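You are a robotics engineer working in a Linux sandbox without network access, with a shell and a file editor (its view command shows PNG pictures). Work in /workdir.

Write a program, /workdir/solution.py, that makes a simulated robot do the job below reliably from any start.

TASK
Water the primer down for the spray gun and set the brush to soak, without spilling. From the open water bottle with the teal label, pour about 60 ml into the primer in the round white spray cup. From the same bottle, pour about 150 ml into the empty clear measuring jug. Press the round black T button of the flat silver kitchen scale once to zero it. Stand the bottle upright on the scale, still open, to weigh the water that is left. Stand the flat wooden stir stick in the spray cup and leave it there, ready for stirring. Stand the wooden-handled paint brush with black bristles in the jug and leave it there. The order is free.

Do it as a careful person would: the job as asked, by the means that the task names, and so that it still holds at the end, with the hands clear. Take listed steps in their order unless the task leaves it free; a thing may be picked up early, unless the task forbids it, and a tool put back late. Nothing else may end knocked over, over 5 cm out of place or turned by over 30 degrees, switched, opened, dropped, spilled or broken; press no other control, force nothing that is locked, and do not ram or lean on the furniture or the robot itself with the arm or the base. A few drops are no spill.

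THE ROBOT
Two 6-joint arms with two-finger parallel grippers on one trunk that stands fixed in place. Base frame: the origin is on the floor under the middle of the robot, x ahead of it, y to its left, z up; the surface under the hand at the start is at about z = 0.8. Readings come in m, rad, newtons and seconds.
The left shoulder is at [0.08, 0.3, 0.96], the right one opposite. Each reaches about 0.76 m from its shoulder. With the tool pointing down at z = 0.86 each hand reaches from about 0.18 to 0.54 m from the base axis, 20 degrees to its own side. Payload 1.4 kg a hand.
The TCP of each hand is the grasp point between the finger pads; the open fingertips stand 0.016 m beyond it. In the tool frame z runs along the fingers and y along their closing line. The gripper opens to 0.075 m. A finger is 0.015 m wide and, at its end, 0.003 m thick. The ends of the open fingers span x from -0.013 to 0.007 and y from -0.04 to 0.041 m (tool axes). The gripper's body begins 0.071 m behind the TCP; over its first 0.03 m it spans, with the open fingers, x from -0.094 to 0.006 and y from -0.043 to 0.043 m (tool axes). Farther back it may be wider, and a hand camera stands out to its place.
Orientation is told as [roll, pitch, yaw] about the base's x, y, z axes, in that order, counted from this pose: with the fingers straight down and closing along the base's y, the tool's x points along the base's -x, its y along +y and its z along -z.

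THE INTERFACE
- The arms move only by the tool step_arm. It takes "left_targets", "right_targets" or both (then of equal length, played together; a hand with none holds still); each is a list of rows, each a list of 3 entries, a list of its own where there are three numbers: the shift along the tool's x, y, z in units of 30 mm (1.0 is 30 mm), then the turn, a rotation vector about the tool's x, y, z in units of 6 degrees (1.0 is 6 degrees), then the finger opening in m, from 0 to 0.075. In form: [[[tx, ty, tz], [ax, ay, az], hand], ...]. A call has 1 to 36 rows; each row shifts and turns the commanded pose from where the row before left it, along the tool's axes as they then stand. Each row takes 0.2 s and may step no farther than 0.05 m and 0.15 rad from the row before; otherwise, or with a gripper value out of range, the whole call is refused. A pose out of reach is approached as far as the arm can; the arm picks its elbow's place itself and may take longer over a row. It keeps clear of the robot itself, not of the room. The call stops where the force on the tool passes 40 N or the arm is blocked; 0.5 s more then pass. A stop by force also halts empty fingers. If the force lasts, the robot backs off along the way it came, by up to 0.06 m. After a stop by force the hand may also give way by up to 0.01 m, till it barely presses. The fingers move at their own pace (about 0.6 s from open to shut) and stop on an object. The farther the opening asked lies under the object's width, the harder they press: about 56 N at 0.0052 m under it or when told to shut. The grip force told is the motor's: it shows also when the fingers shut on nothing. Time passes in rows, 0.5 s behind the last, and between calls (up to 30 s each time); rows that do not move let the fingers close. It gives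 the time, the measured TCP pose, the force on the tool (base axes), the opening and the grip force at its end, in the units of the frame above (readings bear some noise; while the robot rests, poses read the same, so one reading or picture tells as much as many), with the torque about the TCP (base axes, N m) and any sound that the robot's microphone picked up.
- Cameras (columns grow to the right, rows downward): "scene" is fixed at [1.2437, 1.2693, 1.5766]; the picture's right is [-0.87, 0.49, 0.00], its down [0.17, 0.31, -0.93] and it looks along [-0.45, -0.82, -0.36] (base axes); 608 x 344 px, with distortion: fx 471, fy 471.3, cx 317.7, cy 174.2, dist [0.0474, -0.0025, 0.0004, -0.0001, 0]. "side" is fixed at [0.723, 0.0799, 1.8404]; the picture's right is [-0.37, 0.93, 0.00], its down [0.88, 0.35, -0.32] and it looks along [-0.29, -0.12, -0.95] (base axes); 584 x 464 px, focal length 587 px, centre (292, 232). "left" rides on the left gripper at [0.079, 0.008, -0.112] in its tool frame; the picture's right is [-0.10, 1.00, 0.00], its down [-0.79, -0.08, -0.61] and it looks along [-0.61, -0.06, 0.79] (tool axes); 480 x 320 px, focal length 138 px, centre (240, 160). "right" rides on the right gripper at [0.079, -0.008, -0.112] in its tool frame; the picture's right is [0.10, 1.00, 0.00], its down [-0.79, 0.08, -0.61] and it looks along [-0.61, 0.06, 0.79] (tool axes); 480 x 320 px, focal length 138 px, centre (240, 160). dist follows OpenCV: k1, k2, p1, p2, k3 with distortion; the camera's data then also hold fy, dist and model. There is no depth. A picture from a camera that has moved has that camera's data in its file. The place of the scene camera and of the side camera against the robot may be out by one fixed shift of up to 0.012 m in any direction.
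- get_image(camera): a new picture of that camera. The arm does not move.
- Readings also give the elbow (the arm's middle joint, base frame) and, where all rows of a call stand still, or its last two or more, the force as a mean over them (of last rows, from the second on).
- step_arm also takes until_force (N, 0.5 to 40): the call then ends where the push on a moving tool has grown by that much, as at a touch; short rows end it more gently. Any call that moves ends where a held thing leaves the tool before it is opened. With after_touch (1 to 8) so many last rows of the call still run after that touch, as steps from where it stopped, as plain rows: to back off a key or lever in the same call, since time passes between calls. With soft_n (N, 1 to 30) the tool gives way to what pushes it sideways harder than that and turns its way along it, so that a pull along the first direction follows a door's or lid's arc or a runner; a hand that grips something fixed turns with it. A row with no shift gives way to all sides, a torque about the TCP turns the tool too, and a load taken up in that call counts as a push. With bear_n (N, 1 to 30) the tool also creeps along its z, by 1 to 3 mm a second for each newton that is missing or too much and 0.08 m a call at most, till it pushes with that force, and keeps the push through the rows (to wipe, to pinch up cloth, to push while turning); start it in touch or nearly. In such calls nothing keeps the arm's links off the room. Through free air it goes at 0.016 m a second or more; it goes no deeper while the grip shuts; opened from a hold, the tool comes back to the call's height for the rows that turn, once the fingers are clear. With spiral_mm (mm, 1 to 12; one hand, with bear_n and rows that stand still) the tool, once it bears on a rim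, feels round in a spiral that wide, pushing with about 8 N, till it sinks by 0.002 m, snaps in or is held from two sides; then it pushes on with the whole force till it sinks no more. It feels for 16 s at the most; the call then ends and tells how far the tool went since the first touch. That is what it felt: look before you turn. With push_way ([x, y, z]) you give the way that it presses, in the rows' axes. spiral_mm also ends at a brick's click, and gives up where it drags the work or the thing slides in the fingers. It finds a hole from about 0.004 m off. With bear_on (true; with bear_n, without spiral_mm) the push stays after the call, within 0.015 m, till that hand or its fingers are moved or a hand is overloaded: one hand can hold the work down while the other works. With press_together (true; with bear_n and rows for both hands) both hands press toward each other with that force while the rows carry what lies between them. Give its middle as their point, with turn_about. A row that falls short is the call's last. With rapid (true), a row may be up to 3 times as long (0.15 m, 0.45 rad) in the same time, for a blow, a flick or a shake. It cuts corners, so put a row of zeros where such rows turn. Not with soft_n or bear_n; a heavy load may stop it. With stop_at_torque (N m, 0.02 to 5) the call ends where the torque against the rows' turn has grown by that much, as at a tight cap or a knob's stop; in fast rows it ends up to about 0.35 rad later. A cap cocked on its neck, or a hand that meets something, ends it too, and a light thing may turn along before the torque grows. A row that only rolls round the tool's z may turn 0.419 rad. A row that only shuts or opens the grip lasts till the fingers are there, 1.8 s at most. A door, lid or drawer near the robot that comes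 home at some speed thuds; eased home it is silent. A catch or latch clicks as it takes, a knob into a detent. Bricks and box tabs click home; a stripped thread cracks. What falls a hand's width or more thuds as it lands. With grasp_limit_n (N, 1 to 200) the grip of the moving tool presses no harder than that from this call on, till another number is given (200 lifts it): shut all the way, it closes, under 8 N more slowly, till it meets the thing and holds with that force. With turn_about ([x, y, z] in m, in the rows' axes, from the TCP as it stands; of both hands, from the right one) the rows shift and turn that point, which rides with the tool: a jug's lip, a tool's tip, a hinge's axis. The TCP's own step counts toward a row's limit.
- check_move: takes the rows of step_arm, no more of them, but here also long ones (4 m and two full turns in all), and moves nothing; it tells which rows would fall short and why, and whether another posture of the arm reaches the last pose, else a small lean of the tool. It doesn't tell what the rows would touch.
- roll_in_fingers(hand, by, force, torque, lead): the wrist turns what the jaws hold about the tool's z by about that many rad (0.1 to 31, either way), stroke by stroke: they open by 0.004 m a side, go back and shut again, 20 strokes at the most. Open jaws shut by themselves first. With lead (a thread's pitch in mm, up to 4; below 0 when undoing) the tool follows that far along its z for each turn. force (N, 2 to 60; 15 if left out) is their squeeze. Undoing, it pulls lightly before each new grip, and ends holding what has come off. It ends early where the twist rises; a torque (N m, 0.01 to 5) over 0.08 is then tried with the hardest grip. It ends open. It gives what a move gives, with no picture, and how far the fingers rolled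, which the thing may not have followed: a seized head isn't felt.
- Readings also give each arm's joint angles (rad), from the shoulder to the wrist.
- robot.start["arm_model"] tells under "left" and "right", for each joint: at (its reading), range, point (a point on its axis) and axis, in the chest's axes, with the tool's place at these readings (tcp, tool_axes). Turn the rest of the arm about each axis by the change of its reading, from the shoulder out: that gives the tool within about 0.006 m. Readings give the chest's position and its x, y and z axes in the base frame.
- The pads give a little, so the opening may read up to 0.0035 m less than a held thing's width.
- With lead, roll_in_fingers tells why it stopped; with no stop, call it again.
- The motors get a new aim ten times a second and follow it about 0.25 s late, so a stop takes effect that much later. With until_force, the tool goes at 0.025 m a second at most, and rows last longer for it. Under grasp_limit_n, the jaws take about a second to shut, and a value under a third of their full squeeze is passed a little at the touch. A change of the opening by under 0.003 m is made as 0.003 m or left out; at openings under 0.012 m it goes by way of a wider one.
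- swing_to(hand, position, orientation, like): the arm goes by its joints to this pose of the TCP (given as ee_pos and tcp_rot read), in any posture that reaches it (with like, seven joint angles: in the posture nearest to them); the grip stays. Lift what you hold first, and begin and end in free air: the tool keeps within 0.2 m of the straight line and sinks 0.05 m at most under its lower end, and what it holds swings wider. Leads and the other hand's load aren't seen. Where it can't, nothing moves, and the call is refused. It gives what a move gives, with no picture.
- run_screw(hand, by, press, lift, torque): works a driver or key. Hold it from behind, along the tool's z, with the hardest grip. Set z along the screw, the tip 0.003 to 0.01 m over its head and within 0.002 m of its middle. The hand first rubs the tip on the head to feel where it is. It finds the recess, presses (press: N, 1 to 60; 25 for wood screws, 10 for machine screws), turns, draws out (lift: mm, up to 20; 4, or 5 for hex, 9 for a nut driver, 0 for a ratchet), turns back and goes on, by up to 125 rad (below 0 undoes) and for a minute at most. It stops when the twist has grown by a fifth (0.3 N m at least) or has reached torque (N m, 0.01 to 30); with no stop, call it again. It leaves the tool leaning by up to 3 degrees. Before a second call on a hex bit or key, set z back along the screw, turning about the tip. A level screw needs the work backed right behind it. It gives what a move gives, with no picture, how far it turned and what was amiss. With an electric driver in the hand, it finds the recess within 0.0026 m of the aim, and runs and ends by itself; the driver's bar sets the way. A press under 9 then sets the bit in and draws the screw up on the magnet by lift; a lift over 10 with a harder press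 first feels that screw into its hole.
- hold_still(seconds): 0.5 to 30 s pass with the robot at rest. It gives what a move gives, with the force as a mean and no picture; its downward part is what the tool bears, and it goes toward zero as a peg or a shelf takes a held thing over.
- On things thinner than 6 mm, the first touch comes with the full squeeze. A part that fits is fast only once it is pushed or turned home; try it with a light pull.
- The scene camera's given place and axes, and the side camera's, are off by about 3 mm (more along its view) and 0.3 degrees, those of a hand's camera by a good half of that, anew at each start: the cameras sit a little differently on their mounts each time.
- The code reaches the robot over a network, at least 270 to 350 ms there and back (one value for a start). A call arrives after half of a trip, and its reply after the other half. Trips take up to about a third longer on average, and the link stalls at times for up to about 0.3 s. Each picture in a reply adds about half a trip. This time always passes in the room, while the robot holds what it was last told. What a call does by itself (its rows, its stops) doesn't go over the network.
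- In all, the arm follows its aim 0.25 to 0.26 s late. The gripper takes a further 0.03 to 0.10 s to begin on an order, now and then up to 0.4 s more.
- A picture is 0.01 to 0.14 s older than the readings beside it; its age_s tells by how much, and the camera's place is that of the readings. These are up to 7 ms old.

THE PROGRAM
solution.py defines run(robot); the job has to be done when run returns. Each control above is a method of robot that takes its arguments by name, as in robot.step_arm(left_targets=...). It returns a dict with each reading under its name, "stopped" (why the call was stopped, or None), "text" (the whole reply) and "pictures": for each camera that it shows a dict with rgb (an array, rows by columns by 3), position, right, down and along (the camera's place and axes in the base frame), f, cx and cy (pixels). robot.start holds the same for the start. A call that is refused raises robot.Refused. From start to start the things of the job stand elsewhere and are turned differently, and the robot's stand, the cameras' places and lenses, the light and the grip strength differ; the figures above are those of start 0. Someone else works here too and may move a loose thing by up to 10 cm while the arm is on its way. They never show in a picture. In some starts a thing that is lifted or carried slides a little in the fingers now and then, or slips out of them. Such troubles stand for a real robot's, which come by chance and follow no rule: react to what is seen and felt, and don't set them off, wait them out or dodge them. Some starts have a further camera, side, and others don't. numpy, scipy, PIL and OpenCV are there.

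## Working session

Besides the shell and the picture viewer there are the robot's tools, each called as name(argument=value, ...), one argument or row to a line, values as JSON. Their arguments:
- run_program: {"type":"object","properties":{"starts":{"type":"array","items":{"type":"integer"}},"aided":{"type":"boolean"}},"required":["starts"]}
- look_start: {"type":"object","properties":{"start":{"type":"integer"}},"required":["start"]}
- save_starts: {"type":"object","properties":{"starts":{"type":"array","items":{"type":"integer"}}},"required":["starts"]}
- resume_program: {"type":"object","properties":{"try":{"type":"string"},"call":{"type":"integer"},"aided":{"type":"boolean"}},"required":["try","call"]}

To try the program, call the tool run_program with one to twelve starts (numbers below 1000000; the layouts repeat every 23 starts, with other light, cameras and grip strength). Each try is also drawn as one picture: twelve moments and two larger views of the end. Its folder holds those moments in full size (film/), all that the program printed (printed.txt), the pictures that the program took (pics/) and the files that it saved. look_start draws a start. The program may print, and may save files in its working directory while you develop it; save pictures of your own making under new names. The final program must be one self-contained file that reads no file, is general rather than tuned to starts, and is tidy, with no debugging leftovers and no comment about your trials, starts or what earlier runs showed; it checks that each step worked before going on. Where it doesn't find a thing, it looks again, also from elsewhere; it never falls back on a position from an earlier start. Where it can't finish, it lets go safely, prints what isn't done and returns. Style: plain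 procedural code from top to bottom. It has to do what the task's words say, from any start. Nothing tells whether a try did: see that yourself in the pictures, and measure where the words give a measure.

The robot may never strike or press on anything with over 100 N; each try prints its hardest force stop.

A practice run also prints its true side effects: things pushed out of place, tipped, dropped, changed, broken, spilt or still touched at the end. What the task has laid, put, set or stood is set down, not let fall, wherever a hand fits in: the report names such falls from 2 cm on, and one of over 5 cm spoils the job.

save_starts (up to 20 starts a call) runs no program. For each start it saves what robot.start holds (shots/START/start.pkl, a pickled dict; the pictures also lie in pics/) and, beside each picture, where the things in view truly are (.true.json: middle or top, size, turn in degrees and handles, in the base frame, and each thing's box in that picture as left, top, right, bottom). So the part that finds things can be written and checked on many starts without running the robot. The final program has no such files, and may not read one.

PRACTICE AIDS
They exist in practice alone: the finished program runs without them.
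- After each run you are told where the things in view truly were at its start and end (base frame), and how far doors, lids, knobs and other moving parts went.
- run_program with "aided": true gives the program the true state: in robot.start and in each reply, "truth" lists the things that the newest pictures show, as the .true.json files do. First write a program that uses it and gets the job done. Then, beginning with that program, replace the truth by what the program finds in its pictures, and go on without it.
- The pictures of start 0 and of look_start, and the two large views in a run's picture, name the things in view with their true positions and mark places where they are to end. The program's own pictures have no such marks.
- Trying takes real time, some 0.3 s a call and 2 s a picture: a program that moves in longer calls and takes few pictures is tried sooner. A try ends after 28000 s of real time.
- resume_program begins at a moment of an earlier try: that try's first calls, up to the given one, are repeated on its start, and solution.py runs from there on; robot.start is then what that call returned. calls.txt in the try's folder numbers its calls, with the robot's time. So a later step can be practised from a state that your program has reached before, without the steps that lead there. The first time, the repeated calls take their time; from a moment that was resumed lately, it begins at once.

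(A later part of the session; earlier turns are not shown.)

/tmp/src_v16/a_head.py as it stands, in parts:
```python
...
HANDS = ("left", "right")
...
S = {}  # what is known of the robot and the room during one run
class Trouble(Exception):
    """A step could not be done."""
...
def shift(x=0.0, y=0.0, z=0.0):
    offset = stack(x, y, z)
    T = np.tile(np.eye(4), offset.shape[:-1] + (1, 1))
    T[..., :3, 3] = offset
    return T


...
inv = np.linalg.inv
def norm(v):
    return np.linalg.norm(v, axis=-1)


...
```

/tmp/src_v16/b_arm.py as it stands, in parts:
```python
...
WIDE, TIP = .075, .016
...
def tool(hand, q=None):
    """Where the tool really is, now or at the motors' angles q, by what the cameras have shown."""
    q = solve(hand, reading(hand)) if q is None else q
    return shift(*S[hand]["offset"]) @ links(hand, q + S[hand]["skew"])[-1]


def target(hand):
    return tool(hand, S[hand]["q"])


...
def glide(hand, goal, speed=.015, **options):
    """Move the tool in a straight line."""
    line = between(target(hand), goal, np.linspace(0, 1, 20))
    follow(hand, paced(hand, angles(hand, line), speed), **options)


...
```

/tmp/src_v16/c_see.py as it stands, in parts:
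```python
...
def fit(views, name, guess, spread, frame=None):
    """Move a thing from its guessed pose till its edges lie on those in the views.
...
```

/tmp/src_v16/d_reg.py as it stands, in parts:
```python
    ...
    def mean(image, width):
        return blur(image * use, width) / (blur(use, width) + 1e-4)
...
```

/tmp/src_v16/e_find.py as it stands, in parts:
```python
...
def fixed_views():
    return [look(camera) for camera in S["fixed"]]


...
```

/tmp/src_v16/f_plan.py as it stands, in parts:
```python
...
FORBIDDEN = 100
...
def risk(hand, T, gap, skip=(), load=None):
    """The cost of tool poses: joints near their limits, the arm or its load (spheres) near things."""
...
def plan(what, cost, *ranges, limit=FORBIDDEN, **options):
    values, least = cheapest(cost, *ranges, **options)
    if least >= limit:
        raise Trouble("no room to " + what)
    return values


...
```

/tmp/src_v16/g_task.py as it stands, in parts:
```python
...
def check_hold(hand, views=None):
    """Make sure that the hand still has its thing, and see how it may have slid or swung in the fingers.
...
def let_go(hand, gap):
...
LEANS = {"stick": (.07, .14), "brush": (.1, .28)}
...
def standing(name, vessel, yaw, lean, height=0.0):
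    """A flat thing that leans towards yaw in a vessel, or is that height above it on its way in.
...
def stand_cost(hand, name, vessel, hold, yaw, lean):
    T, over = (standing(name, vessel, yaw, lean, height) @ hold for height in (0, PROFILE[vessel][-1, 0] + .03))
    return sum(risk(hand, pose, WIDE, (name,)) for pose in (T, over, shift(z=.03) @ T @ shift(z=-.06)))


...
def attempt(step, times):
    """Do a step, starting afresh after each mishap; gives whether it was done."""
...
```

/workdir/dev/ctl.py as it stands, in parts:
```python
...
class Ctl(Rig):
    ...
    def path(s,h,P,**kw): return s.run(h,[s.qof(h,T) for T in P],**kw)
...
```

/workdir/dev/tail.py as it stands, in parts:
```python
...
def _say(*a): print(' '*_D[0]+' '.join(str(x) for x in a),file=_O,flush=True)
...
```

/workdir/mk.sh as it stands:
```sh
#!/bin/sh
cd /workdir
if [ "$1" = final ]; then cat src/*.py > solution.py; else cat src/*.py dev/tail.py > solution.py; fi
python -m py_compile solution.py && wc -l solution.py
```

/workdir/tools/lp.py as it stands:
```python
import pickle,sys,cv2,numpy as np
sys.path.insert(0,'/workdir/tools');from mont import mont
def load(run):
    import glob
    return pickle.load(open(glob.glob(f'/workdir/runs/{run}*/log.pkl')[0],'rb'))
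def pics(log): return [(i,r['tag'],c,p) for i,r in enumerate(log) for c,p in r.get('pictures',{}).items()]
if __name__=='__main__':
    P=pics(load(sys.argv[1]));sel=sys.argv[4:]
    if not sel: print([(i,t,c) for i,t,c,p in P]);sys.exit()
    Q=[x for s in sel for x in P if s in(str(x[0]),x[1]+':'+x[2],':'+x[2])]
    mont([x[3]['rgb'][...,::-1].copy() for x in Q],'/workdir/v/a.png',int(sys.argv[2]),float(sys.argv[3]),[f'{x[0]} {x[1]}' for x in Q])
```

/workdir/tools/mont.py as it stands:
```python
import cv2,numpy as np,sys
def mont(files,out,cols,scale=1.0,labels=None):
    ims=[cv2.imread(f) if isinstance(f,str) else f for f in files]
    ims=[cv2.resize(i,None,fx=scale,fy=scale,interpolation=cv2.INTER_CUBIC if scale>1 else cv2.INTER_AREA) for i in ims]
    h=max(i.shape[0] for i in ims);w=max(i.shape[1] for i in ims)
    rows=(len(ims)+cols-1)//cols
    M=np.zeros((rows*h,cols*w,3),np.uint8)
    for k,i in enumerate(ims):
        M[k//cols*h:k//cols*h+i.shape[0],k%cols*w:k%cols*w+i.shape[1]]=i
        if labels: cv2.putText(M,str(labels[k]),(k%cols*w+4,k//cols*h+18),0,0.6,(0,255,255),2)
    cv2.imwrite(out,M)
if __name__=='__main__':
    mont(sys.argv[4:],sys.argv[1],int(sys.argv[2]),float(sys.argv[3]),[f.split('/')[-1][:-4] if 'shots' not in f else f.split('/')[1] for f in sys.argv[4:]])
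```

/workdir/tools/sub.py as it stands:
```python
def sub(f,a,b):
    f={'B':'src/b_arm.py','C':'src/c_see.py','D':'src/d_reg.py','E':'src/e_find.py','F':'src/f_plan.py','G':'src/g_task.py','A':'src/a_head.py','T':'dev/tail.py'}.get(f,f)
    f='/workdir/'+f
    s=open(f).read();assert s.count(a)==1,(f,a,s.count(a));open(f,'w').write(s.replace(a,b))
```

```bash
cd /workdir && rm dev/noside; python - <<'E'
import sys; sys.path.insert(0,'tools')
from env import *
L=load('065_start5732')
p=None
for i,r in enumerate(L):
    t=r['tr'].get('spray cup')
    c=np.array(t['centre']) if t else None
    if p is not None and norm(c-p)>.002: print(i,r['tag'],c.round(3))
    p=c
E
grep -v -E "^\s*(fit (bottle|all)|reg|plan)" runs/065_start5732/out.txt | cut -c1-190 | sed -n 40,150p
```

```text
391 step_arm [0.558 0.015 0.861]
392 step_arm [0.47  0.067 0.859]
 > lookout right #22 t=94.2 real=487
    r #22 n=23 at [ 0.487 -0.295  1.187] err [ 0  0 -2] [0.4 0.8 0. ] op 0.0749 0.1 F [-5.9, 3.0, -6.3]
  > park right #24 t=99.7 real=494
     r #24 n=24 at [ 0.29 -0.45  1.05] err [ 0 -1  1] [-0.3 -0.3 -0.2] op 0.0749 0.1 F [1.3, -0.5, 2.8]
 survey sca 0.25/27>0.83[-3  8] bot 0.66/245>0.66[-7  6] cup 0.41/174>0.41[-7  8] jug 0.24/195>0.44 sti 0.97/178>0.97[-3 10] bru 0.46/107>0.48[-80 -63] ['scale', 'bottle', 'cup', 'jug', 'sti
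> zero_scale #27 t=106.9 real=537
   l #27 n=16 at [0.451 0.183 0.906] err [ 2 -1  0] [-0.2 -0.7  0.1] op 0.0 41.7 F [0.5, -0.3, -0.1]
 survey sca 0.91/63[-3  8] bot 0.68/128[-7  6] cup 0.34/61[-7  8] jug 0.19/66 sti 0.93/50[-3 10] bru 0.52/27[-80 -63] 
 cal left None [10 12 -1] [ 2.2 -0.5  0. ] q=0.59
 fit scale left29 q=0.87 w=70 moved [0 0 0] [ 0.   0.  -0.3] | vs truth [-3  8  0] tilt 0.0/0
   l #30 n=7 at [0.451 0.184 0.861] err [ 0  0 -2] [ 0.1  0.2 -0. ] op 0.0 41.9 F [1.3, -0.7, 2.1]
 cal left None [11  9  0] [ 2.3 -0.5 -0.2] q=0.55
 fit scale left31 q=0.84 w=69 moved [ 0 -2  0] [0. 0. 0.] | vs truth [-3  6  0] tilt 0.0/0
   l #32 n=9 at [0.451 0.182 0.844] err [ 0  0 -3] [ 0.1  0.  -0.1] op 0.0 41.7 F [1.7, -1.1, 1.7]
 ! 33 ['heard: click']
   l #33 n=8 at [0.451 0.182 0.829] err [-1  0  5] [ 0.1  0.  -0.1] op 0.0 41.9 F [0.0, 1.5, 5.0]
   l #34 n=4 at [0.451 0.182 0.825] err [-1  0  9] [ 0.1  0.  -0.1] op 0.0 42.1 F [1.5, -0.3, 8.1]
   l #35 n=10 at [0.451 0.182 0.896] err [-2  0  0] [ 0.2  0.4 -0.1] op 0.0 41.7 F [0.9, 0.4, -2.8]
> take_bottle #36 t=159.2 real=591
   l #36 n=15 at [0.671 0.183 0.969] err [-1 -1 -3] [-0.1  0.3  0.1] op 0.0749 0.1 F [0.1, -0.1, 1.1]
 survey sca 0.91/63[-3  6] bot 0.68/128[-7  6] cup 0.38/36[-7  8] jug 0.40/25 sti 0.81/36[-3 10] bru 0.00/0[-80 -63] 
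   l #39 n=9 at [0.718 0.174 0.925] err [-1  0  1] [-0.2 -0.1 -0.2] op 0.0749 0.0 F [-6.2, 1.8, 0.3]
   l #41 n=8 at [0.774 0.162 0.908] err [-1  0  0] [-0.1  0.  -0.1] op 0.0749 0.2 F [-9.8, 2.4, 0.3]
   l #42 n=1 at [0.774 0.162 0.908] err [-1  1  0] [-0.   0.3 -0.1] op 0.0576 7.8 F [-5.0, 1.4, 0.9]
   l #43 n=3 at [0.774 0.162 0.908] err [-1  0  0] [-0.   0.3 -0.1] op 0.0576 7.9 F [-3.6, 0.4, 1.3]
   l #44 n=5 at [0.774 0.162 0.908] err [0 1 2] [-0.1  0.  -0.1] op 0.0576 7.6 F [-9.3, 2.1, -3.4]
   l #45 n=9 at [0.76  0.165 0.972] err [ -1   2 -10] [ 0.2  1.3 -0.2] op 0.0576 7.6 F [5.0, -2.5, -6.6]
> stand_bottle scale #47 t=178.9 real=649
   l #47 n=21 at [0.553 0.242 0.974] err [-1  0 -5] [-0.   0.8 -0.4] op 0.0576 7.6 F [6.9, -3.5, -3.3]
 survey sca 0.88/58[-3  6] cup 0.32/61[-7  8] jug 0.19/66 sti 0.79/24[-3 10] bru 0.47/15[-80 -63] 
   l #49 n=11 at [0.566 0.242 0.933] err [-2  1 -2] [-0.1  0.2 -0.1] op 0.0576 7.5 F [-0.3, -1.7, -0.8]
   l #50 n=5 at [0.566 0.242 0.933] err [-2  1 -7] [ 0.3  0.9 -0.4] op 0.0576 7.3 F [0.1, -0.9, 0.5]
   l #51 n=1 at [0.566 0.242 0.933] err [-2  0 -7] [ 0.3  0.9 -0.5] op 0.0746 0.0 F [-0.7, 0.6, 0.3]
   l #52 n=11 at [0.509 0.191 0.956] err [-1  0 -2] [ 0.1  0.4 -0.3] op 0.0746 0.0 F [0.6, 0.9, -1.9]
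> read_scale #53 t=197.5 real=703
   l #53 n=33 at [0.444 0.181 0.862] err [-1  1  0] [0.4 0.3 0.2] op 0.0746 0.1 F [-4.4, 1.9, -0.1]
 fit scale left54 q=0.81 w=64 moved [ 4  5 -1] [-1.2  1.   0.5] | vs truth [ 1 11 -1] tilt 1.6/0
 display 346
WEIGH 346 {'jug': 0, 'cup': 0} bias 0.0
> lookout left #55 t=205.5 real=715
   l #56 n=42 at [0.494 0.302 1.181] err [ 2  1 -1] [ 0.3 -0.5 -0.1] op 0.0746 0.1 F [-1.9, -2.2, -2.9]
 > park left #58 t=219.3 real=729
    l #58 n=24 at [0.29 0.45 1.05] err [-1  1  0] [ 0.3 -0.7  0.3] op 0.0746 0.1 F [2.9, 1.8, 2.0]
> lookout right #60 t=226.7 real=736
   r #60 n=24 at [ 0.487 -0.295  1.187] err [ 0  0 -3] [ 0.2  0.7 -0. ] op 0.0749 0.1 F [-3.2, 1.4, -2.7]
 > park right #62 t=232.4 real=742
    r #62 n=24 at [ 0.29 -0.45  1.05] err [ 0 -1  1] [-0.2 -0.5  0.1] op 0.0749 0.1 F [2.7, -0.1, 2.7]
survey sca 0.66/141>0.66[-3  7] bot 0.60/232>0.60[-5  4] cup 0.39/176[-7  8] jug 0.23/196 sti 0.94/180[-3  9] bru 0.48/79[-80 -63] 
> take_bottle #65 t=239.7 real=757
   l #65 n=23 at [0.506 0.336 0.961] err [3 2 1] [ 0.7 -0.6  0.2] op 0.0746 0.0 F [-1.3, -0.1, 2.6]
 survey sca 0.82/63[-3  7] bot 0.58/123[-5  4] cup 0.32/61[-7  8] jug 0.19/66 sti 0.81/41[-3  9] bru 0.54/32[-80 -63] 
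   l #68 n=9 at [0.531 0.294 0.92 ] err [ 0  0 -1] [ 0.2 -0.  -0.3] op 0.0746 0.0 F [-0.8, 2.0, 1.4]
   l #70 n=9 at [0.561 0.244 0.907] err [0 1 0] [ 0.1 -0.1 -0. ] op 0.0746 0.0 F [-5.3, 0.7, 1.7]
   l #71 n=1 at [0.561 0.244 0.907] err [1 0 1] [-0.2 -0.   0. ] op 0.0579 9.4 F [-3.1, 0.1, 0.9]
   l #72 n=3 at [0.561 0.244 0.907] err [2 0 1] [-0.2 -0.  -0. ] op 0.0576 8.7 F [-3.5, 0.8, 2.6]
   l #73 n=5 at [0.561 0.244 0.907] err [2 0 2] [-0.  -0.4  0. ] op 0.0576 7.8 F [-4.7, -2.1, -2.9]
   l #74 n=9 at [0.553 0.256 0.97 ] err [ 0  1 -2] [0.2 0.6 0.2] op 0.0576 7.6 F [0.6, -0.7, -6.4]
> pour jug #76 t=267.4 real=826
   l #76 n=31 at [ 0.653 -0.083  0.996] err [-2  2 -1] [ 0.3  0.7 -0.1] op 0.0563 10.3 F [-7.4, 5.2, -3.6]
 survey sca 0.89/63[-3  7] cup 0.30/61[-7  8] jug 0.13/54 sti 0.94/54[-3  9] bru 0.57/32[-80 -63] 
 TROUBLE the jug is not seen where it was
> recover #78 t=276.2 real=845
 > park left #78 t=276.2 real=846
    l #79 n=40 at [0.45 0.45 1.1 ] err [-2  1 -2] [-0.1  0.6  0.3] op 0.056 10.2 F [2.7, -0.6, -2.6]
 > park right #81 t=288.0 real=869
 > lookout right #81 t=288.0 real=869
    r #81 n=24 at [ 0.487 -0.295  1.187] err [ 1  0 -2] [-0.1  0.5  0.1] op 0.0749 0.0 F [-2.7, 1.8, -5.0]
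  > park right #83 t=293.9 real=882
     r #83 n=24 at [ 0.29 -0.45  1.05] err [ 0 -1  1] [-0.4 -0.3 -0.1] op 0.0749 0.1 F [1.6, 0.7, 1.8]
 survey sca 0.89/108[-3  8] cup 0.43/116>0.43[-5  9] jug 0.20/124>0.20 sti 0.97/115[-3  9] bru 0.44/39[-80 -63] 
 survey sca 0.89/108[-3  8] cup 0.43/116[-5  9] jug 0.10/61>0.21 sti 0.97/115[-3  9] bru 0.33/93>0.44 
> lookout right #86 t=301.4 real=919
   r #86 n=24 at [ 0.487 -0.295  1.187] err [ 0  0 -3] [0.1 0.6 0.1] op 0.0749 0.0 F [-3.6, 1.4, -3.8]
 > park right #88 t=326.8 real=963
    r #88 n=24 at [ 0.29 -0.45  1.05] err [ 0 -1  1] [-0.2 -0.3 -0.3] op 0.0749 0.1 F [2.2, -0.6, 2.7]
survey sca 0.90/108[-3  8] cup 0.42/116[-5  9] jug 0.09/61>0.22 sti 0.97/115[-3  9] bru 0.31/93>0.42 
> lookout right #91 t=334.0 real=993
   r #92 n=39 at [0.33  0.029 1.168] err [ 0  0 -2] [-0.8  0.4  0. ] op 0.0749 0.0 F [-0.9, -6.9, -5.5]
 > park right #94 t=357.7 real=1034
    r #95 n=39 at [ 0.29 -0.45  1.05] err [1 0 1] [-0.2 -0.6 -0. ] op 0.0749 0.1 F [2.9, -1.8, 2.6]
survey sca 0.84/93[-3  8] cup 0.38/114[-5  9] jug 0.28/142>0.28 sti 0.91/94[-3  9] bru 0.57/94>0.57[-3 12] ['brush']
> recover #98 t=368.9 real=1068
 > park left #98 t=368.9 real=1068
 > park right #98 t=368.9 real=1068
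 > lookout right #98 t=368.9 real=1068
    r #98 n=24 at [ 0.487 -0.295  1.187] err [ 0  1 -2] [ 0.2  0.8 -0. ] op 0.0749 0.0 F [-7.1, 3.7, -5.4]
  > park right #100 t=385.7 real=1098
     r #100 n=24 at [ 0.29 -0.45  1.05] err [ 0 -2  1] [-0.2 -0.3 -0.3] op 0.0749 0.1 F [2.2, -0.4, 2.2]
 survey sca 0.90/108[-3  8] cup 0.43/116>0.43[-5  9] jug 0.10/60>0.20 sti 0.96/115[-3  9] bru 0.36/50>0.43[-3 12] 
> lookout right #103 t=393.0 real=1132
   r #103 n=24 at [ 0.487 -0.295  1.187] err [ 0  0 -3] [0.3 0.8 0.1] op 0.0749 0.0 F [-3.6, 1.6, -3.3]
 > park right #105 t=413.0 real=1167
    r #105 n=24 at [ 0.29 -0.45  1.05] err [ 0 -1  1] [-0.4 -0.5 -0.2] op 0.0749 0.1 F [1.7, 0.9, 2.3]
survey sca 0.90/108[-3  8] cup 0.43/116[-5  9] jug 0.10/60>0.14 sti 0.96/115[-3  9] bru 0.36/50>0.43[-3 12] 
> lookout right #108 t=420.4 real=1201
   r #109 n=39 at [0.33  0.029 1.168] err [ 0  1 -2] [-0.6  0.3 -0. ] op 0.0749 0.1 F [-0.1, -5.5, -3.2]
 > park right #111 t=443.5 real=1243
    r #112 n=39 at [ 0.29 -0.45  1.05] err [0 0 1] [-0.1 -0.5 -0. ] op 0.0749 0.0 F [2.0, -0.2, 0.7]
survey sca 0.84/92[-3  8] cup 0.38/113[-5  9] jug 0.27/141>0.29 sti 0.91/94[-3  9] bru 0.58/94[-3 12] 
> put_back #115 t=454.6 real=1278
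 > recover #115 t=454.6 real=1278
  > park left #115 t=454.6 real=1278
  > park right #115 t=454.6 real=1278
  > lookout right #115 t=454.6 real=1278
     r #115 n=24 at [ 0.487 -0.295  1.187] err [ 0  0 -3] [ 0.1  0.9 -0.1] op 0.0749 0.0 F [-3.5, 2.1, -2.8]
   > park right #117 t=470.4 real=1306
      r #117 n=24 at [ 0.29 -0.45  1.05] err [0 0 1] [-0.1 -0.5 -0.1] op 0.0749 0.1 F [3.7, -0.9, 4.0]
  survey sca 0.90/108[-3  8] cup 0.42/116>0.42[-5  9] jug 0.09/61>0.21 sti 0.96/115[-3  9] bru 0.36/49>0.43[-3 12] 
 > stand_bottle #120 t=477.8 real=1339
    l #120 n=31 at [0.562 0.243 0.956] err [2 0 2] [ 0.2 -0.6 -0. ] op 0.056 9.6 F [-5.2, -0.4, -2.8]
  survey sca 0.95/50[-3  8] cup 0.32/61[-5  9] jug 0.32/82>0.32 sti 0.75/20[-3  9] bru 0.38/33[-3 12] ['jug']
```

View /workdir/runs/065_start5735/film.png

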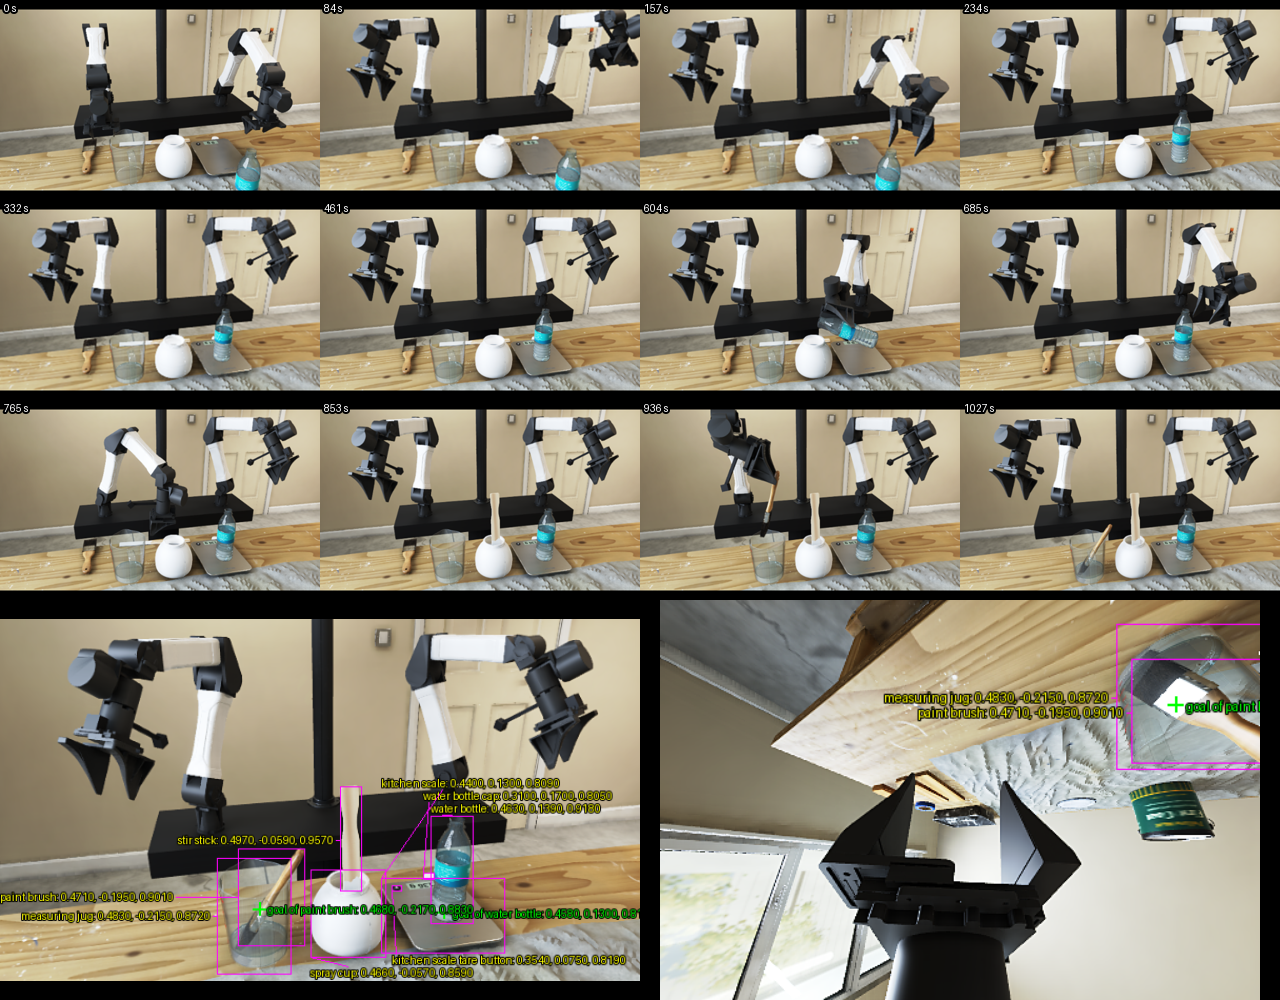

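```bash
cd /workdir && n=$(grep -n "#391" runs/065_start5732/out.txt | head -1 | cut -d: -f1); sed -n "$((n-62)),$((n+22))p" runs/065_start5732/out.txt | grep -v -E "^\s*(fit all|reg)" | cut -c1-190; ls runs/065_start5732/film
```

```text
  fit bottle scene361 q=0.21 w=40 moved [-4  5 10] [ 0.  -4.2  0. ] | vs truth [-6  9 48] tilt 3.8/2
  fit bottle scene361 q=0.21 w=40 moved [0 0 0] [ 0.  -0.1 -0. ] | vs truth [-7  9 48] tilt 3.9/2
  fit bottle scene361 q=0.36 w=55 moved [-3 -2 13] [ 0.  -2.3 -0. ] | vs truth [ -5   3 -21] tilt 2.0/2
  fit bottle scene361 q=0.37 w=55 moved [-1 -1 -1] [ 0.  -0.4 -0. ] | vs truth [ -6   2 -21] tilt 2.4/2
    l #362 n=11 at [0.556 0.232 0.909] err [ 0 -1  0] [-0.3 -0.2 -0. ] op 0.056 10.4 F [-2.1, -0.8, 1.1]
    l #363 n=5 at [0.556 0.232 0.909] err [ 0 -2  0] [-0.3 -0.4 -0.3] op 0.056 10.2 F [-4.1, -2.8, 0.9]
    l #364 n=1 at [0.556 0.232 0.909] err [ 0 -1  0] [-0.3 -0.4 -0.2] op 0.0749 0.1 F [-0.3, 0.0, 0.5]
    l #365 n=11 at [0.534 0.306 0.931] err [0 0 2] [-0.2  0.5  0.1] op 0.0749 0.1 F [-4.4, -5.1, -1.3]
 > park left #366 t=1405.4 real=3715
    l #366 n=25 at [0.29 0.45 1.05] err [-1  1  1] [ 0.5 -0.3  0.3] op 0.0749 0.1 F [0.2, 0.3, 0.4]
> stand_in stick cup #368 t=1412.4 real=3722
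 > take_flat stick cup #368 t=1412.4 real=3722
  plan [-0.12   0.08  -0.479  0.07 ] cost 200791.00
  plan [-0.002  0.003 -0.054  0.107] cost 0.00
  > pick right stick #368 t=1412.4 real=3722
   plan bent cost 0.48
     r #368 n=34 at [ 0.38  -0.021  0.876] err [0 0 1] [ 0.1 -0.   0.2] op 0.0442 0.0 F [0.6, 0.7, 0.7]
   survey sca 0.84/63[-3  8] bot 0.59/120[-7  4] cup 0.31/61[-5  9] jug 0.22/66 sti 0.76/54[-3  9] bru 0.39/41[-4 12] 
   cal right None [ 9 -3 -6] [1.6 2.2 4.5] q=0.54
   fit stick right370 q=1.00 w=89 moved [ 0 -5  0] [0.  0.  0.5] | vs truth [-3  5  0] tilt 0.0/0
     r #371 n=6 at [ 0.38  -0.025  0.841] err [-1  0 -5] [-0.   0.1  0. ] op 0.0442 0.0 F [1.8, 0.7, 1.1]
   cal right None [ 8  0 -7] [1.7 1.8 4.8] q=0.50
   fit stick right372 q=1.00 w=79 moved [ 0 -1  0] [ 0.   0.  -0.2] | vs truth [-2  3  0] tilt 0.0/0
     r #373 n=7 at [ 0.381 -0.027  0.809] err [0 2 3] [ 0.1 -0.1  0.2] op 0.0442 0.0 F [2.8, 5.2, 3.8]
     r #374 n=3 at [ 0.381 -0.027  0.804] err [0 2 7] [ 0.  -0.1  0.2] op 0.0442 0.5 F [4.1, 5.2, 7.0]
     r #375 n=1 at [ 0.381 -0.027  0.81 ] err [-4  1  7] [0.2 0.8 0.2] op 0.0269 36.6 F [0.9, 3.4, 6.9]
     r #376 n=3 at [ 0.381 -0.027  0.81 ] err [-4  1  7] [0.2 0.8 0.2] op 0.0269 37.3 F [0.7, 2.7, 6.6]
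   plan [0. 0.] cost 0.00
     r #377 n=3 at [ 0.381 -0.027  0.814] err [-1  1  5] [0.5 0.5 0.1] op 0.0269 36.5 F [-3.4, -3.7, 0.0]
     r #378 n=10 at [ 0.381 -0.027  0.866] err [-2 -1 -2] [0.1 0.9 0.1] op 0.0269 36.7 F [-0.5, 0.5, -3.2]
   fit stick right379 q=0.99 w=57 moved [ 0 -2  3] [-0.7 -2.1  0. ] | vs truth [-1  2  5] tilt 2.7/0
   fit stick right379 q=0.98 w=57 moved [  1 -13   3] [ 0.  -2.4 -0. ] | vs truth [-1  2  4] tilt 2.7/0
   fit stick right379 q=1.00 w=57 moved [ 0 -1  2] [-0.6  0.4  0.1] | vs truth [-1  1  6] tilt 2.6/0
   fit stick right379 q=0.99 w=57 moved [-1 10  4] [ 0.  -2.4 -0. ] | vs truth [-1  1  5] tilt 2.7/0
   fit stick right379 q=1.00 w=56 moved [0 0 1] [-0.4  0.6  0. ] | vs truth [-1  1  6] tilt 2.3/0
   fit stick right379 q=0.96 w=54 moved [ 0  3 -1] [ 0.  -4.8 -0. ] | vs truth [-4 43  0] tilt 5.0/0
   fit stick right379 q=0.94 w=58 moved [0 0 0] [ 0.  -0.2  0.3] | vs truth [-4 43  0] tilt 5.2/0
   fit stick right379 q=0.82 w=61 moved [-1 18  5] [ 0.  -2.6 -0. ] | vs truth [  0 -15   6] tilt 2.8/0
   fit stick right379 q=1.00 w=56 moved [-1 14  0] [-0.   0.9  0. ] | vs truth [-1 -1  7] tilt 2.0/0
 plan [-0.06   0.086] cost 0.00
 plan bent cost 0.63
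   r #381 n=54 at [0.608 0.025 1.115] err [ 0  0 -2] [-0.4  0.4  0.1] op 0.0269 36.5 F [0.7, -0.1, 1.4]
 survey sca 0.85/63[-3  8] bot 0.62/120[-7  4] cup 0.32/61[-5  9] jug 0.24/62 bru 0.40/42[-4 12] 
 fit stick right383 q=0.97 w=58 moved [ 5 -1  3] [ 1.   1.6 -0.2] | vs truth [3 9 0] tilt 86.3/88
 fit stick right383 q=0.96 w=57 moved [ 4 -1 -9] [0. 1. 0.] | vs truth [4 9 0] tilt 85.6/88
 fit stick right383 q=1.03 w=57 moved [2 0 1] [ 0.2  0.6 -0.3] | vs truth [6 9 1] tilt 86.2/88
 fit stick right383 q=0.95 w=59 moved [ 6 -1 14] [0.  1.8 0. ] | vs truth [ 4  9 -1] tilt 86.5/88
 fit stick right383 q=1.02 w=57 moved [2 0 1] [ 0.2 -0.6 -0.3] | vs truth [6 9 1] tilt 85.9/88
 fit stick right383 q=0.93 w=52 moved [ 5 -1  8] [0.  1.7 0. ] | vs truth [ 7  9 41] tilt 86.3/88
 fit stick right383 q=1.03 w=52 moved [ 2 -1  1] [ 0.7 -0.5 -0.7] | vs truth [ 8  8 42] tilt 85.9/88
 fit stick right383 q=0.79 w=60 moved [ 6 -1  7] [0.  4.1 0.1] | vs truth [  1   9 -32] tilt 88.8/88
 fit stick right383 q=0.84 w=57 moved [1 0 6] [ 0.3 -0.1 -0.5] | vs truth [  3   9 -26] tilt 88.7/88
 fit stick scene382 q=0.76 w=81 moved [-9  2  1] [-1.4  2.2  0.2] | vs truth [ 0 10 43] tilt 88.1/88
   r #384 n=9 at [0.605 0.025 1.047] err [ 1  0 -1] [ 0.1  0.1 -0.3] op 0.0269 37.0 F [0.6, 0.6, 1.0]
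 fit stick scene385 q=0.67 w=77 moved [ 1 -1  1] [-0.6  0.   0.2] | vs truth [ 3  9 44] tilt 85.0/85
   r #386 n=3 at [0.605 0.027 1.046] err [ 0  0 -2] [-0.4  0.6 -0.2] op 0.0269 36.7 F [-2.3, -3.0, -0.5]
   r #387 n=12 at [0.605 0.027 1.009] err [ 0  1 -1] [ 0.2  0.2 -0.1] op 0.0269 37.1 F [1.4, -0.1, 0.8]
   r #388 n=18 at [0.617 0.026 0.909] err [10  0 46] [ 4.1 -5.6 -0.8] op 0.0269 33.3 F [-3.6, -4.3, 6.6]
   r #389 n=5 at [0.617 0.026 0.909] err [10  0 46] [ 4.1 -5.6 -0.8] op 0.0269 32.5 F [-4.3, -4.0, 6.0]
   r #390 n=1 at [0.617 0.026 0.909] err [ 5 -1  9] [ 1.  -1.5 -0.3] op 0.0749 0.0 F [-0.5, -1.0, 1.9]
   r #391 n=9 at [0.558 0.031 0.946] err [ -1  -4 -25] [-0.5  2.8 -0.2] op 0.0752 0.5 F [4.6, 1.6, -5.9]
 > park right #392 t=1472.8 real=3913
  plan bent cost 1.48
    r #393 n=48 at [ 0.29 -0.45  1.05] err [ 0  1 -3] [0.5 0.9 0.1] op 0.0749 0.0 F [-1.4, 0.6, -2.5]
 > lookout left #395 t=1485.9 real=3988
    l #395 n=23 at [0.488 0.307 1.185] err [-1 -1 -4] [-0.3  0.8 -0.1] op 0.0749 0.1 F [-6.8, -3.4, -7.3]
  > park left #397 t=1491.4 real=3995
     l #397 n=23 at [0.29 0.45 1.05] err [-2  1  1] [ 0.2 -0.4  0.4] op 0.0749 0.0 F [3.4, 1.7, 1.8]
 > lookout right #399 t=1498.4 real=4002
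    r #399 n=24 at [ 0.492 -0.295  1.187] err [ 1  0 -2] [-0.1  0.5  0.2] op 0.0749 0.0 F [-1.8, 0.4, -1.6]
  > park right #401 t=1504.1 real=4009
     r #401 n=24 at [ 0.29 -0.45  1.05] err [ 0 -1  2] [-0.5 -0.2 -0.4] op 0.0749 0.0 F [2.5, -2.5, 4.3]
 fit stick left396+right400+scene403 q=0.34 w=153 moved [ 4 -4  0] [0.  0.  1.4] | vs truth [ 176 -245 -133] tilt 0.0/48
 fit stick left396+right400+scene403 q=0.18 w=177 moved [3 1 0] [ 0.   0.  -0.6] | vs truth [  91  -76 -133] tilt 0.0/48
 fit stick left396+right400+scene403 q=0.12 w=182 moved [-3 -4  0] [ 0.   0.  -4.7] | vs truth [  45  -77 -133] tilt 0.0/48
 fit stick left396+right400+scene403 q=0.15 w=164 moved [ 2 -8  0] [ 0.   0.  -1.4] | vs truth [ -74 -133 -133] tilt 0.0/48
 fit stick left396+right400+scene403 q=0.19 w=152 moved [ 5 -5  0] [0.  0.  2.2] | vs truth [  77 -110 -133] tilt 0.0/48
00_0s.png
01_163s.png
02_456s.png
03_703s.png
04_879s.png
05_1046s.png
06_1213s.png
07_1316s.png
08_1378s.png
09_1457s.png
10_1654s.png
11_1698s.png
```

```bash
cd /workdir && cat > tools/a10.py <<'E'
from env import *
import re,glob
out=[]
for name in sys.argv[1:]:
    L=load(name);T=open(glob.glob(f'/workdir/runs/{name}*/out.txt')[0]).read()
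    for i in range(1,len(L)):
        new=[n for n in L[i]['S'].get('filled',{}) if n not in L[i-1]['S'].get('filled',{})]
        if not new: continue
        n=new[0];v=L[i]['S']['filled'][n]
        k=i-2   # first row call of let_go
        s=L[k]['S'];h=next((h for h in HANDS if s[h]['holds']==n),None)
        if h is None: continue
        j=k
        while L[j]['tag']!='get_image' or L[j-1]['tag']!='step_arm' or j>k-7: j-=1
        g0=L[j]['S'][h]['grip']
        S.clear();S.update(s);S['last']=s_last=L[k]['read']
        g=s[h]['grip']
        err=(tool(h)-target(h))[2,3]
        Tn=shift(z=.006)@target(h)
        c=sum(risk(h,p[None],WIDE,(n,))[0] for p in (Tn,shift(z=.03)@Tn@shift(z=-.06)))
        out.append((name,n,round(1e3*(inv(g)[0,3]-inv(g0)[0,3])),round(err*1e3),round(float(c),1)))
print(len(out))
print('slid',sorted(out,key=lambda o:-abs(o[2]))[:8])
print('err',sorted(out,key=lambda o:-o[3])[:8])
print('low',sorted(out,key=lambda o:o[3])[:8])
print('cost',sorted(out,key=lambda o:-o[4])[:10])
print(np.percentile([o[3] for o in out],[5,25,50,75,95]))
E
python tools/a10.py $(cd runs; ls -d 057_* 062_* 064_* 065_* 053_* 054_*)
```

```text
134
slid [('065_start5732', 'stick', 46, 46, 464.5), ('057_start6009', 'stick', -25, -3, 0.0), ('054_start5507', 'brush', -19, -5, 0.0), ('053_start5412', 'brush', -16, -6, 0.0), ('053_start5417', 'brush', -16, -4, 0.0), ('057_start5603', 'brush', -16, -7, 0.9), ('054_start5515', 'brush', -15, -1, 0.1), ('057_start5605', 'brush', -15, -4, 0.4)]
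err [('065_start5732', 'stick', 46, 46, 464.5), ('065_start5735', 'stick', 1, 16, 0.3), ('064_start5718', 'brush', -2, 8, 0.5), ('064_start5723', 'brush', 0, 8, 1.4), ('065_start5726', 'stick', -3, 8, 0.0), ('062_start5705', 'brush', 0, 7, 0.5), ('065_start5733', 'stick', 0, 7, 0.0), ('053_start5333', 'stick', 7, 6, 0.2)]
low [('054_start5503', 'brush', -12, -7, 2.6), ('057_start5603', 'brush', -16, -7, 0.9), ('053_start5412', 'brush', -16, -6, 0.0), ('057_start6011', 'brush', -14, -6, 0.0), ('054_start5507', 'brush', -19, -5, 0.0), ('053_start5417', 'brush', -16, -4, 0.0), ('054_start5518', 'brush', -13, -4, 0.0), ('057_start5605', 'brush', -15, -4, 0.4)]
cost [('065_start5732', 'stick', 46, 46, 464.5), ('054_start5319', 'brush', -10, -2, 2.7), ('054_start5503', 'brush', -12, -7, 2.6), ('065_start5733', 'brush', -6, -2, 2.2), ('054_start4806', 'brush', -5, -1, 1.7), ('064_start5723', 'brush', 0, 8, 1.4), ('057_start5607', 'brush', -5, -1, 1.2), ('057_start5603', 'brush', -16, -7, 0.9), ('053_start5410', 'brush', -13, -3, 0.5), ('057_start6009', 'brush', -12, -3, 0.5)]
[-4.   -1.    1.    3.    6.35]
```

```bash
cd /workdir && cat > tools/a11.py <<'E'
import re,glob,numpy as np
from itertools import groupby
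res={}
for f in sorted(glob.glob('/workdir/runs/0[56]*/out.txt')):
    if int(f.split('/')[3][:3])<55: continue
    rows=[]
    for l in open(f):
        m=re.match(r'\s*fit (\w+) (\S+) q=([-\d.]+) .*vs truth \[(.*?)\] tilt',l)
        rows.append(((m[1],m[2]),float(m[3]),np.array(m[4].split(),float)) if m else (None,0,0))
    for k,g in groupby(rows,key=lambda r:r[0]):
        g=list(g)
        if k is None or len(g) not in (9,10): continue
        base=g[-9];c=g[-7::2]
        old=base
        for x in c:
            if x[1]>old[1]+.06: old=x
        new=base;bar=base[1]
        for pair in (c[:2],c[2:]):
            x=max(pair,key=lambda r:r[1])
            if x[1]>bar+.06:new=x
            bar=max(bar,x[1])
        eo,en=np.linalg.norm(old[2]),np.linalg.norm(new[2])
        res.setdefault(k[0],[]).append((eo,en))
        if abs(eo-en)>6: print(f.split('/')[3],k,round(eo),round(en),base[1],[(x[1],round(np.linalg.norm(x[2]))) for x in c])
for k,v in res.items():
    v=np.array(v);print(k,len(v),v.mean(0).round(1),(v>20).sum(0))
E
python tools/a11.py
```

```text
062_start5703 ('stick', 'side219+scene220') 178 273 0.22 [(0.25, 258), (0.28, 194), (0.31, 178), (0.17, 241)]
062_start5707 ('bottle', 'side31+scene32') 24 6 0.39 [(0.42, 6), (0.4, 9), (0.39, 10), (0.46, 24)]
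064_start5717 ('bottle', 'side195+scene196') 28 6 0.4 [(0.44, 5), (0.44, 5), (0.44, 5), (0.48, 28)]
065_start5726 ('brush', 'left450+right454+scene457') 106 132 0.14 [(0.1, 167), (0.15, 155), (0.21, 106), (0.12, 252)]
stick 156 [31.9 32.5] [23 23]
bottle 873 [8.3 8.3] [15 12]
brush 184 [18.9 19.1] [24 24]
```

```bash
cd /workdir && python - <<'E'
import sys; sys.path.insert(0,'tools')
from sub import sub
sub('G','HELD[name], (-.012, .012, -.036, .036)','HELD[name], (.012, .036)')
sub('G','''    for slide in slides:
        slid = pivot @ shift(x=slide) @ inv(pivot) @ known
        rough = fit(views, name, slid, (.012, *spread[1:3], 0, .12, 0), pivot)[0]
        other, better, _ = fit(views, name, rough, spread, pivot)
        if better > match + .06:
            pose, match = other, better
''','''    for slide in slides:  # a slide has to match clearly better than any shorter one
        found = []
        for slid in pivot @ shift(x=(-slide, slide)) @ inv(pivot) @ known:
            rough = fit(views, name, slid, (.012, *spread[1:3], 0, .12, 0), pivot)[0]
            found.append(fit(views, name, rough, spread, pivot))
        other, better, _ = max(found, key=lambda result: result[1])
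        if better > match + .06:
            pose = other
        match = max(match, better)
''')
sub('G','''    way = plan(f"stand the {name}", lambda yaw, lean: stand_cost(hand, name, vessel, inv(arm["grip"]), yaw, lean),
               (-1.5, 1.5), LEANS[name])

    def inside(height):
        return standing(name, vessel, *way, height) @ inv(arm["grip"])

    views''','''
    def cost(yaw, lean):
        return stand_cost(hand, name, vessel, inv(arm["grip"]), yaw, lean)

    def inside(height):
        return standing(name, vessel, *way, height) @ inv(arm["grip"])

    way = plan(f"stand the {name}", cost, (-1.5, 1.5), LEANS[name])
    views''')
sub('G','''    check_hold(hand, fixed_views())
    glide(hand, inside(depth + .012))
    glide(hand, inside(depth - .025), .006)
    if tool(hand)[2, 3] > target(hand)[2, 3] + .012:
        raise Trouble(f"the {name} has caught on the rim")
    glide(hand, inside(-.006), .01)
    let_go(hand, WIDE)
''','''    check_hold(hand, fixed_views())
    if cost(*way[:, None])[0] >= FORBIDDEN:
        raise Trouble(f"the {name} has slid in the fingers")
    glide(hand, inside(depth + .012))
    glide(hand, inside(depth - .025), .006)
    if held_up(hand) > .012:
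        raise Trouble(f"the {name} has caught on the rim")
    glide(hand, inside(-.006), .01)
    if held_up(hand) > .012:  # it has met the floor early, and the hand would sink on letting go
        glide(hand, shift(z=held_up(hand) - .004) @ target(hand))
    let_go(hand, WIDE)
''')
sub('G','''        if (tool(hand) - target(hand))[2, 3] > .004:''','''        if held_up(hand) > .004:''')
sub('B','''def angles(hand, T):''','''def held_up(hand):
    """How far the tool stays above its target, as when something bears it."""
    return (tool(hand) - target(hand))[2, 3]


def angles(hand, T):''')
sub('G','attempt(step, 8)','attempt(step, 12)')
E
grep -n -A42 "^def stand_in(" src/g_task.py; awk 'length>120' src/*.py; cat dev/resume_5511.txt; cat dev/fresh.txt; sed -n 378,384p runs/065_start5732/calls.txt
```

```text
583:def stand_in(name, vessel):
584-    """Stand a flat thing in a vessel, working end down."""
585-    if name in S["filled"]:
586-        return
587-    need(name)
588-    if not holder(name):
589-        take_flat(name, vessel)
590-    hand = holder(name)
591-    arm, depth = S[hand], PROFILE[vessel][-1, 0]
592-
593-    def cost(yaw, lean):
594-        return stand_cost(hand, name, vessel, inv(arm["grip"]), yaw, lean)
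595-
596-    def inside(height):
597-        return standing(name, vessel, *way, height) @ inv(arm["grip"])
598-
599-    way = plan(f"stand the {name}", cost, (-1.5, 1.5), LEANS[name])
600-    views = arrive(hand, inside(depth + .035), at=vessel)
601-    check_hold(hand)
602-    check_hold(hand, views)
603-    glide(hand, inside(depth + .012))
604-    check_hold(hand, fixed_views())
605-    if cost(*way[:, None])[0] >= FORBIDDEN:
606-        raise Trouble(f"the {name} has slid in the fingers")
607-    glide(hand, inside(depth + .012))
608-    glide(hand, inside(depth - .025), .006)
609-    if held_up(hand) > .012:
610-        raise Trouble(f"the {name} has caught on the rim")
611-    glide(hand, inside(-.006), .01)
612-    if held_up(hand) > .012:  # it has met the floor early, and the hand would sink on letting go
613-        glide(hand, shift(z=held_up(hand) - .004) @ target(hand))
614-    let_go(hand, WIDE)
615-    del S["things"][name]
616-    S["filled"][name] = vessel
617-    glide(hand, shift(z=.03) @ target(hand) @ shift(z=-.06))
618-    park(hand)
619-    lying, match = seek(overview(), name, S["things"][vessel], .22)
620-    if match > SURE[name]:
621-        S["things"][name] = lying
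622-        del S["filled"][name]
623-        raise Trouble(f"the {name} lies on the bench")
624-
625-
def _run(robot):
    L=_restore(robot,'054_start5511',326)
    now=dict(S);i=next(i for i,r in enumerate(L) if len(r['S'].get('things',{}))==6)
    S['things']=_copy.deepcopy(L[i]['S']['things']);S['poured']=dict(jug=0,cup=0)
    for sw in (.06,.02,.01): settle(S['reference'],sw)
    S.update(things=now['things'],poured=now['poured'])
    recover()
    print(attempt(lambda:stand_in('stick','cup'),4))
def _fresh(robot):
    pics={c:robot.get_image(camera=c)['pictures'][c] for c in ('side','scene','left','right')}
    robot.start={**robot.start,'pictures':pics}
    g=globals(); old=g['glide']; g['glide']=lambda *a,**k:None
    begin(robot); g['glide']=old
    S['origin']=np.zeros(3)
378 1438.2 s step_arm
379 1438.6 s get_image
380 1447.9 s step_arm
381 1452.3 s step_arm
382 1452.7 s get_image
383 1453.6 s get_image
384 1456.9 s step_arm
```

```bash
cd /workdir && cat > dev/resume.py <<'E'
_ch=check_hold;_done=set()
def check_hold(hand,views=None):
    _ch(hand,views)
    n=S[hand]['holds'];T=tool(hand)@S[hand]['grip']
    if views is not None and n not in _done and abs(T[2,0])>.8:
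        _done.add(n);S[hand]['grip']=S[hand]['grip']@shift(x=-.044 if n=='stick' else -.025);_say('INJECT',n)
E
touch dev/dry && ./mk.sh && python - <<'E'
import sys; sys.path.insert(0,'tools')
from env import *
L=load('065_start5732')
r=L[383];S.clear();S.update(r['S']);S['last']=r['read']
class R:
    def get_image(s,camera): return r
S['robot']=R()
g=S['right']['grip'].copy();check_hold('right');print(inv(g)[:3,3].round(3),inv(S['right']['grip'])[:3,3].round(3))
E
```

```text
1835 solution.py
[-0.005 -0.     0.013] [-0.002 -0.001  0.018]
```

run_program(
  starts=[5755,5738],
  aided=true,
)

```text
start 5755: the program ran to its end; ended at 443 s after 165 calls; force stops 0; side effects: none; picture: runs/066_start5755/film.png
truly, at the start (base frame, m): kitchen scale tare button middle [0.454, 0.175, 0.819], slid to -0.0 (shut 0.0, open 0.002); water bottle middle [0.778, 0.157, 0.9], turned -77.0 degrees; spray cup middle [0.611, 0.016, 0.86], turned -119.0 degrees; measuring jug middle [0.57, -0.175, 0.872], turned -90.0 degrees; kitchen scale pan top [0.558, 0.23, 0.818], turned -90.0 degrees; stir stick middle [0.383, -0.032, 0.802], turned -86.0 degrees; paint brush middle [0.419, -0.265, 0.808], turned -180.0 degrees; water bottle cap middle [0.41, 0.27, 0.805], turned -90.0 degrees; kitchen scale middle [0.54, 0.23, 0.809], turned -90.0 degrees
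truly, at the end (base frame, m): kitchen scale tare button middle [0.454, 0.175, 0.819], slid to -0.0 (shut 0.0, open 0.002); water bottle middle [0.563, 0.231, 0.917], turned -23.0 degrees; spray cup middle [0.611, 0.016, 0.86], turned -119.0 degrees; measuring jug middle [0.568, -0.175, 0.872], turned -89.0 degrees; kitchen scale pan top [0.558, 0.23, 0.818], turned -90.0 degrees; stir stick middle [0.651, 0.02, 0.934], turned -175.0 degrees; paint brush middle [0.584, -0.15, 0.9], turned -146.0 degrees; water bottle cap middle [0.41, 0.27, 0.805], turned -90.0 degrees; kitchen scale middle [0.54, 0.23, 0.809], turned -90.0 degrees
truly, parts that move: kitchen scale tare button slides from 0 (shut) to 2 (open) mm: -0 at the start, -0 to -0 on the way, -0 at the end
Mishap: the stick has slid in the fingers
Mishap: no room to stand the stick
Mishap: no room to stand the stick
Mishap: the stick has been moved
By the scale, the jug got 0 ml and the cup 0 ml.

start 5738: the program ran to its end; ended at 544 s after 201 calls; force stops 0; side effects: none; picture: runs/066_start5738/film.png
truly, at the start (base frame, m): kitchen scale tare button middle [0.454, 0.225, 0.819], slid to -0.0 (shut 0.0, open 0.002); water bottle middle [0.727, 0.216, 0.9], turned -3.0 degrees; spray cup middle [0.557, 0.075, 0.859], turned 57.0 degrees; measuring jug middle [0.565, -0.114, 0.873], turned 179.0 degrees; kitchen scale pan top [0.558, 0.28, 0.818], turned -90.0 degrees; stir stick middle [0.386, 0.119, 0.802], turned -85.0 degrees; paint brush middle [0.419, -0.215, 0.808], turned -180.0 degrees; water bottle cap middle [0.41, 0.32, 0.805], turned -90.0 degrees; kitchen scale middle [0.54, 0.28, 0.809], turned -90.0 degrees
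truly, at the end (base frame, m): kitchen scale tare button middle [0.454, 0.225, 0.819], slid to -0.0 (shut 0.0, open 0.002); water bottle middle [0.563, 0.281, 0.917], turned -2.0 degrees; spray cup middle [0.557, 0.075, 0.859], turned 57.0 degrees; measuring jug middle [0.566, -0.114, 0.873], turned 179.0 degrees; kitchen scale pan top [0.558, 0.28, 0.818], turned -90.0 degrees; stir stick middle [0.592, 0.094, 0.933], turned -153.0 degrees; paint brush middle [0.598, -0.103, 0.9], turned -146.0 degrees; water bottle cap middle [0.41, 0.32, 0.805], turned -90.0 degrees; kitchen scale middle [0.54, 0.28, 0.809], turned -90.0 degrees
truly, parts that move: kitchen scale tare button slides from 0 (shut) to 2 (open) mm: -0 at the start, -0 to -0 on the way, -0 at the end
Mishap: the stick is not seen where it was
Mishap: the stick has slid in the fingers
Mishap: no room to stand the stick
Mishap: the stick has been moved
By the scale, the jug got 0 ml and the cup 0 ml.
```

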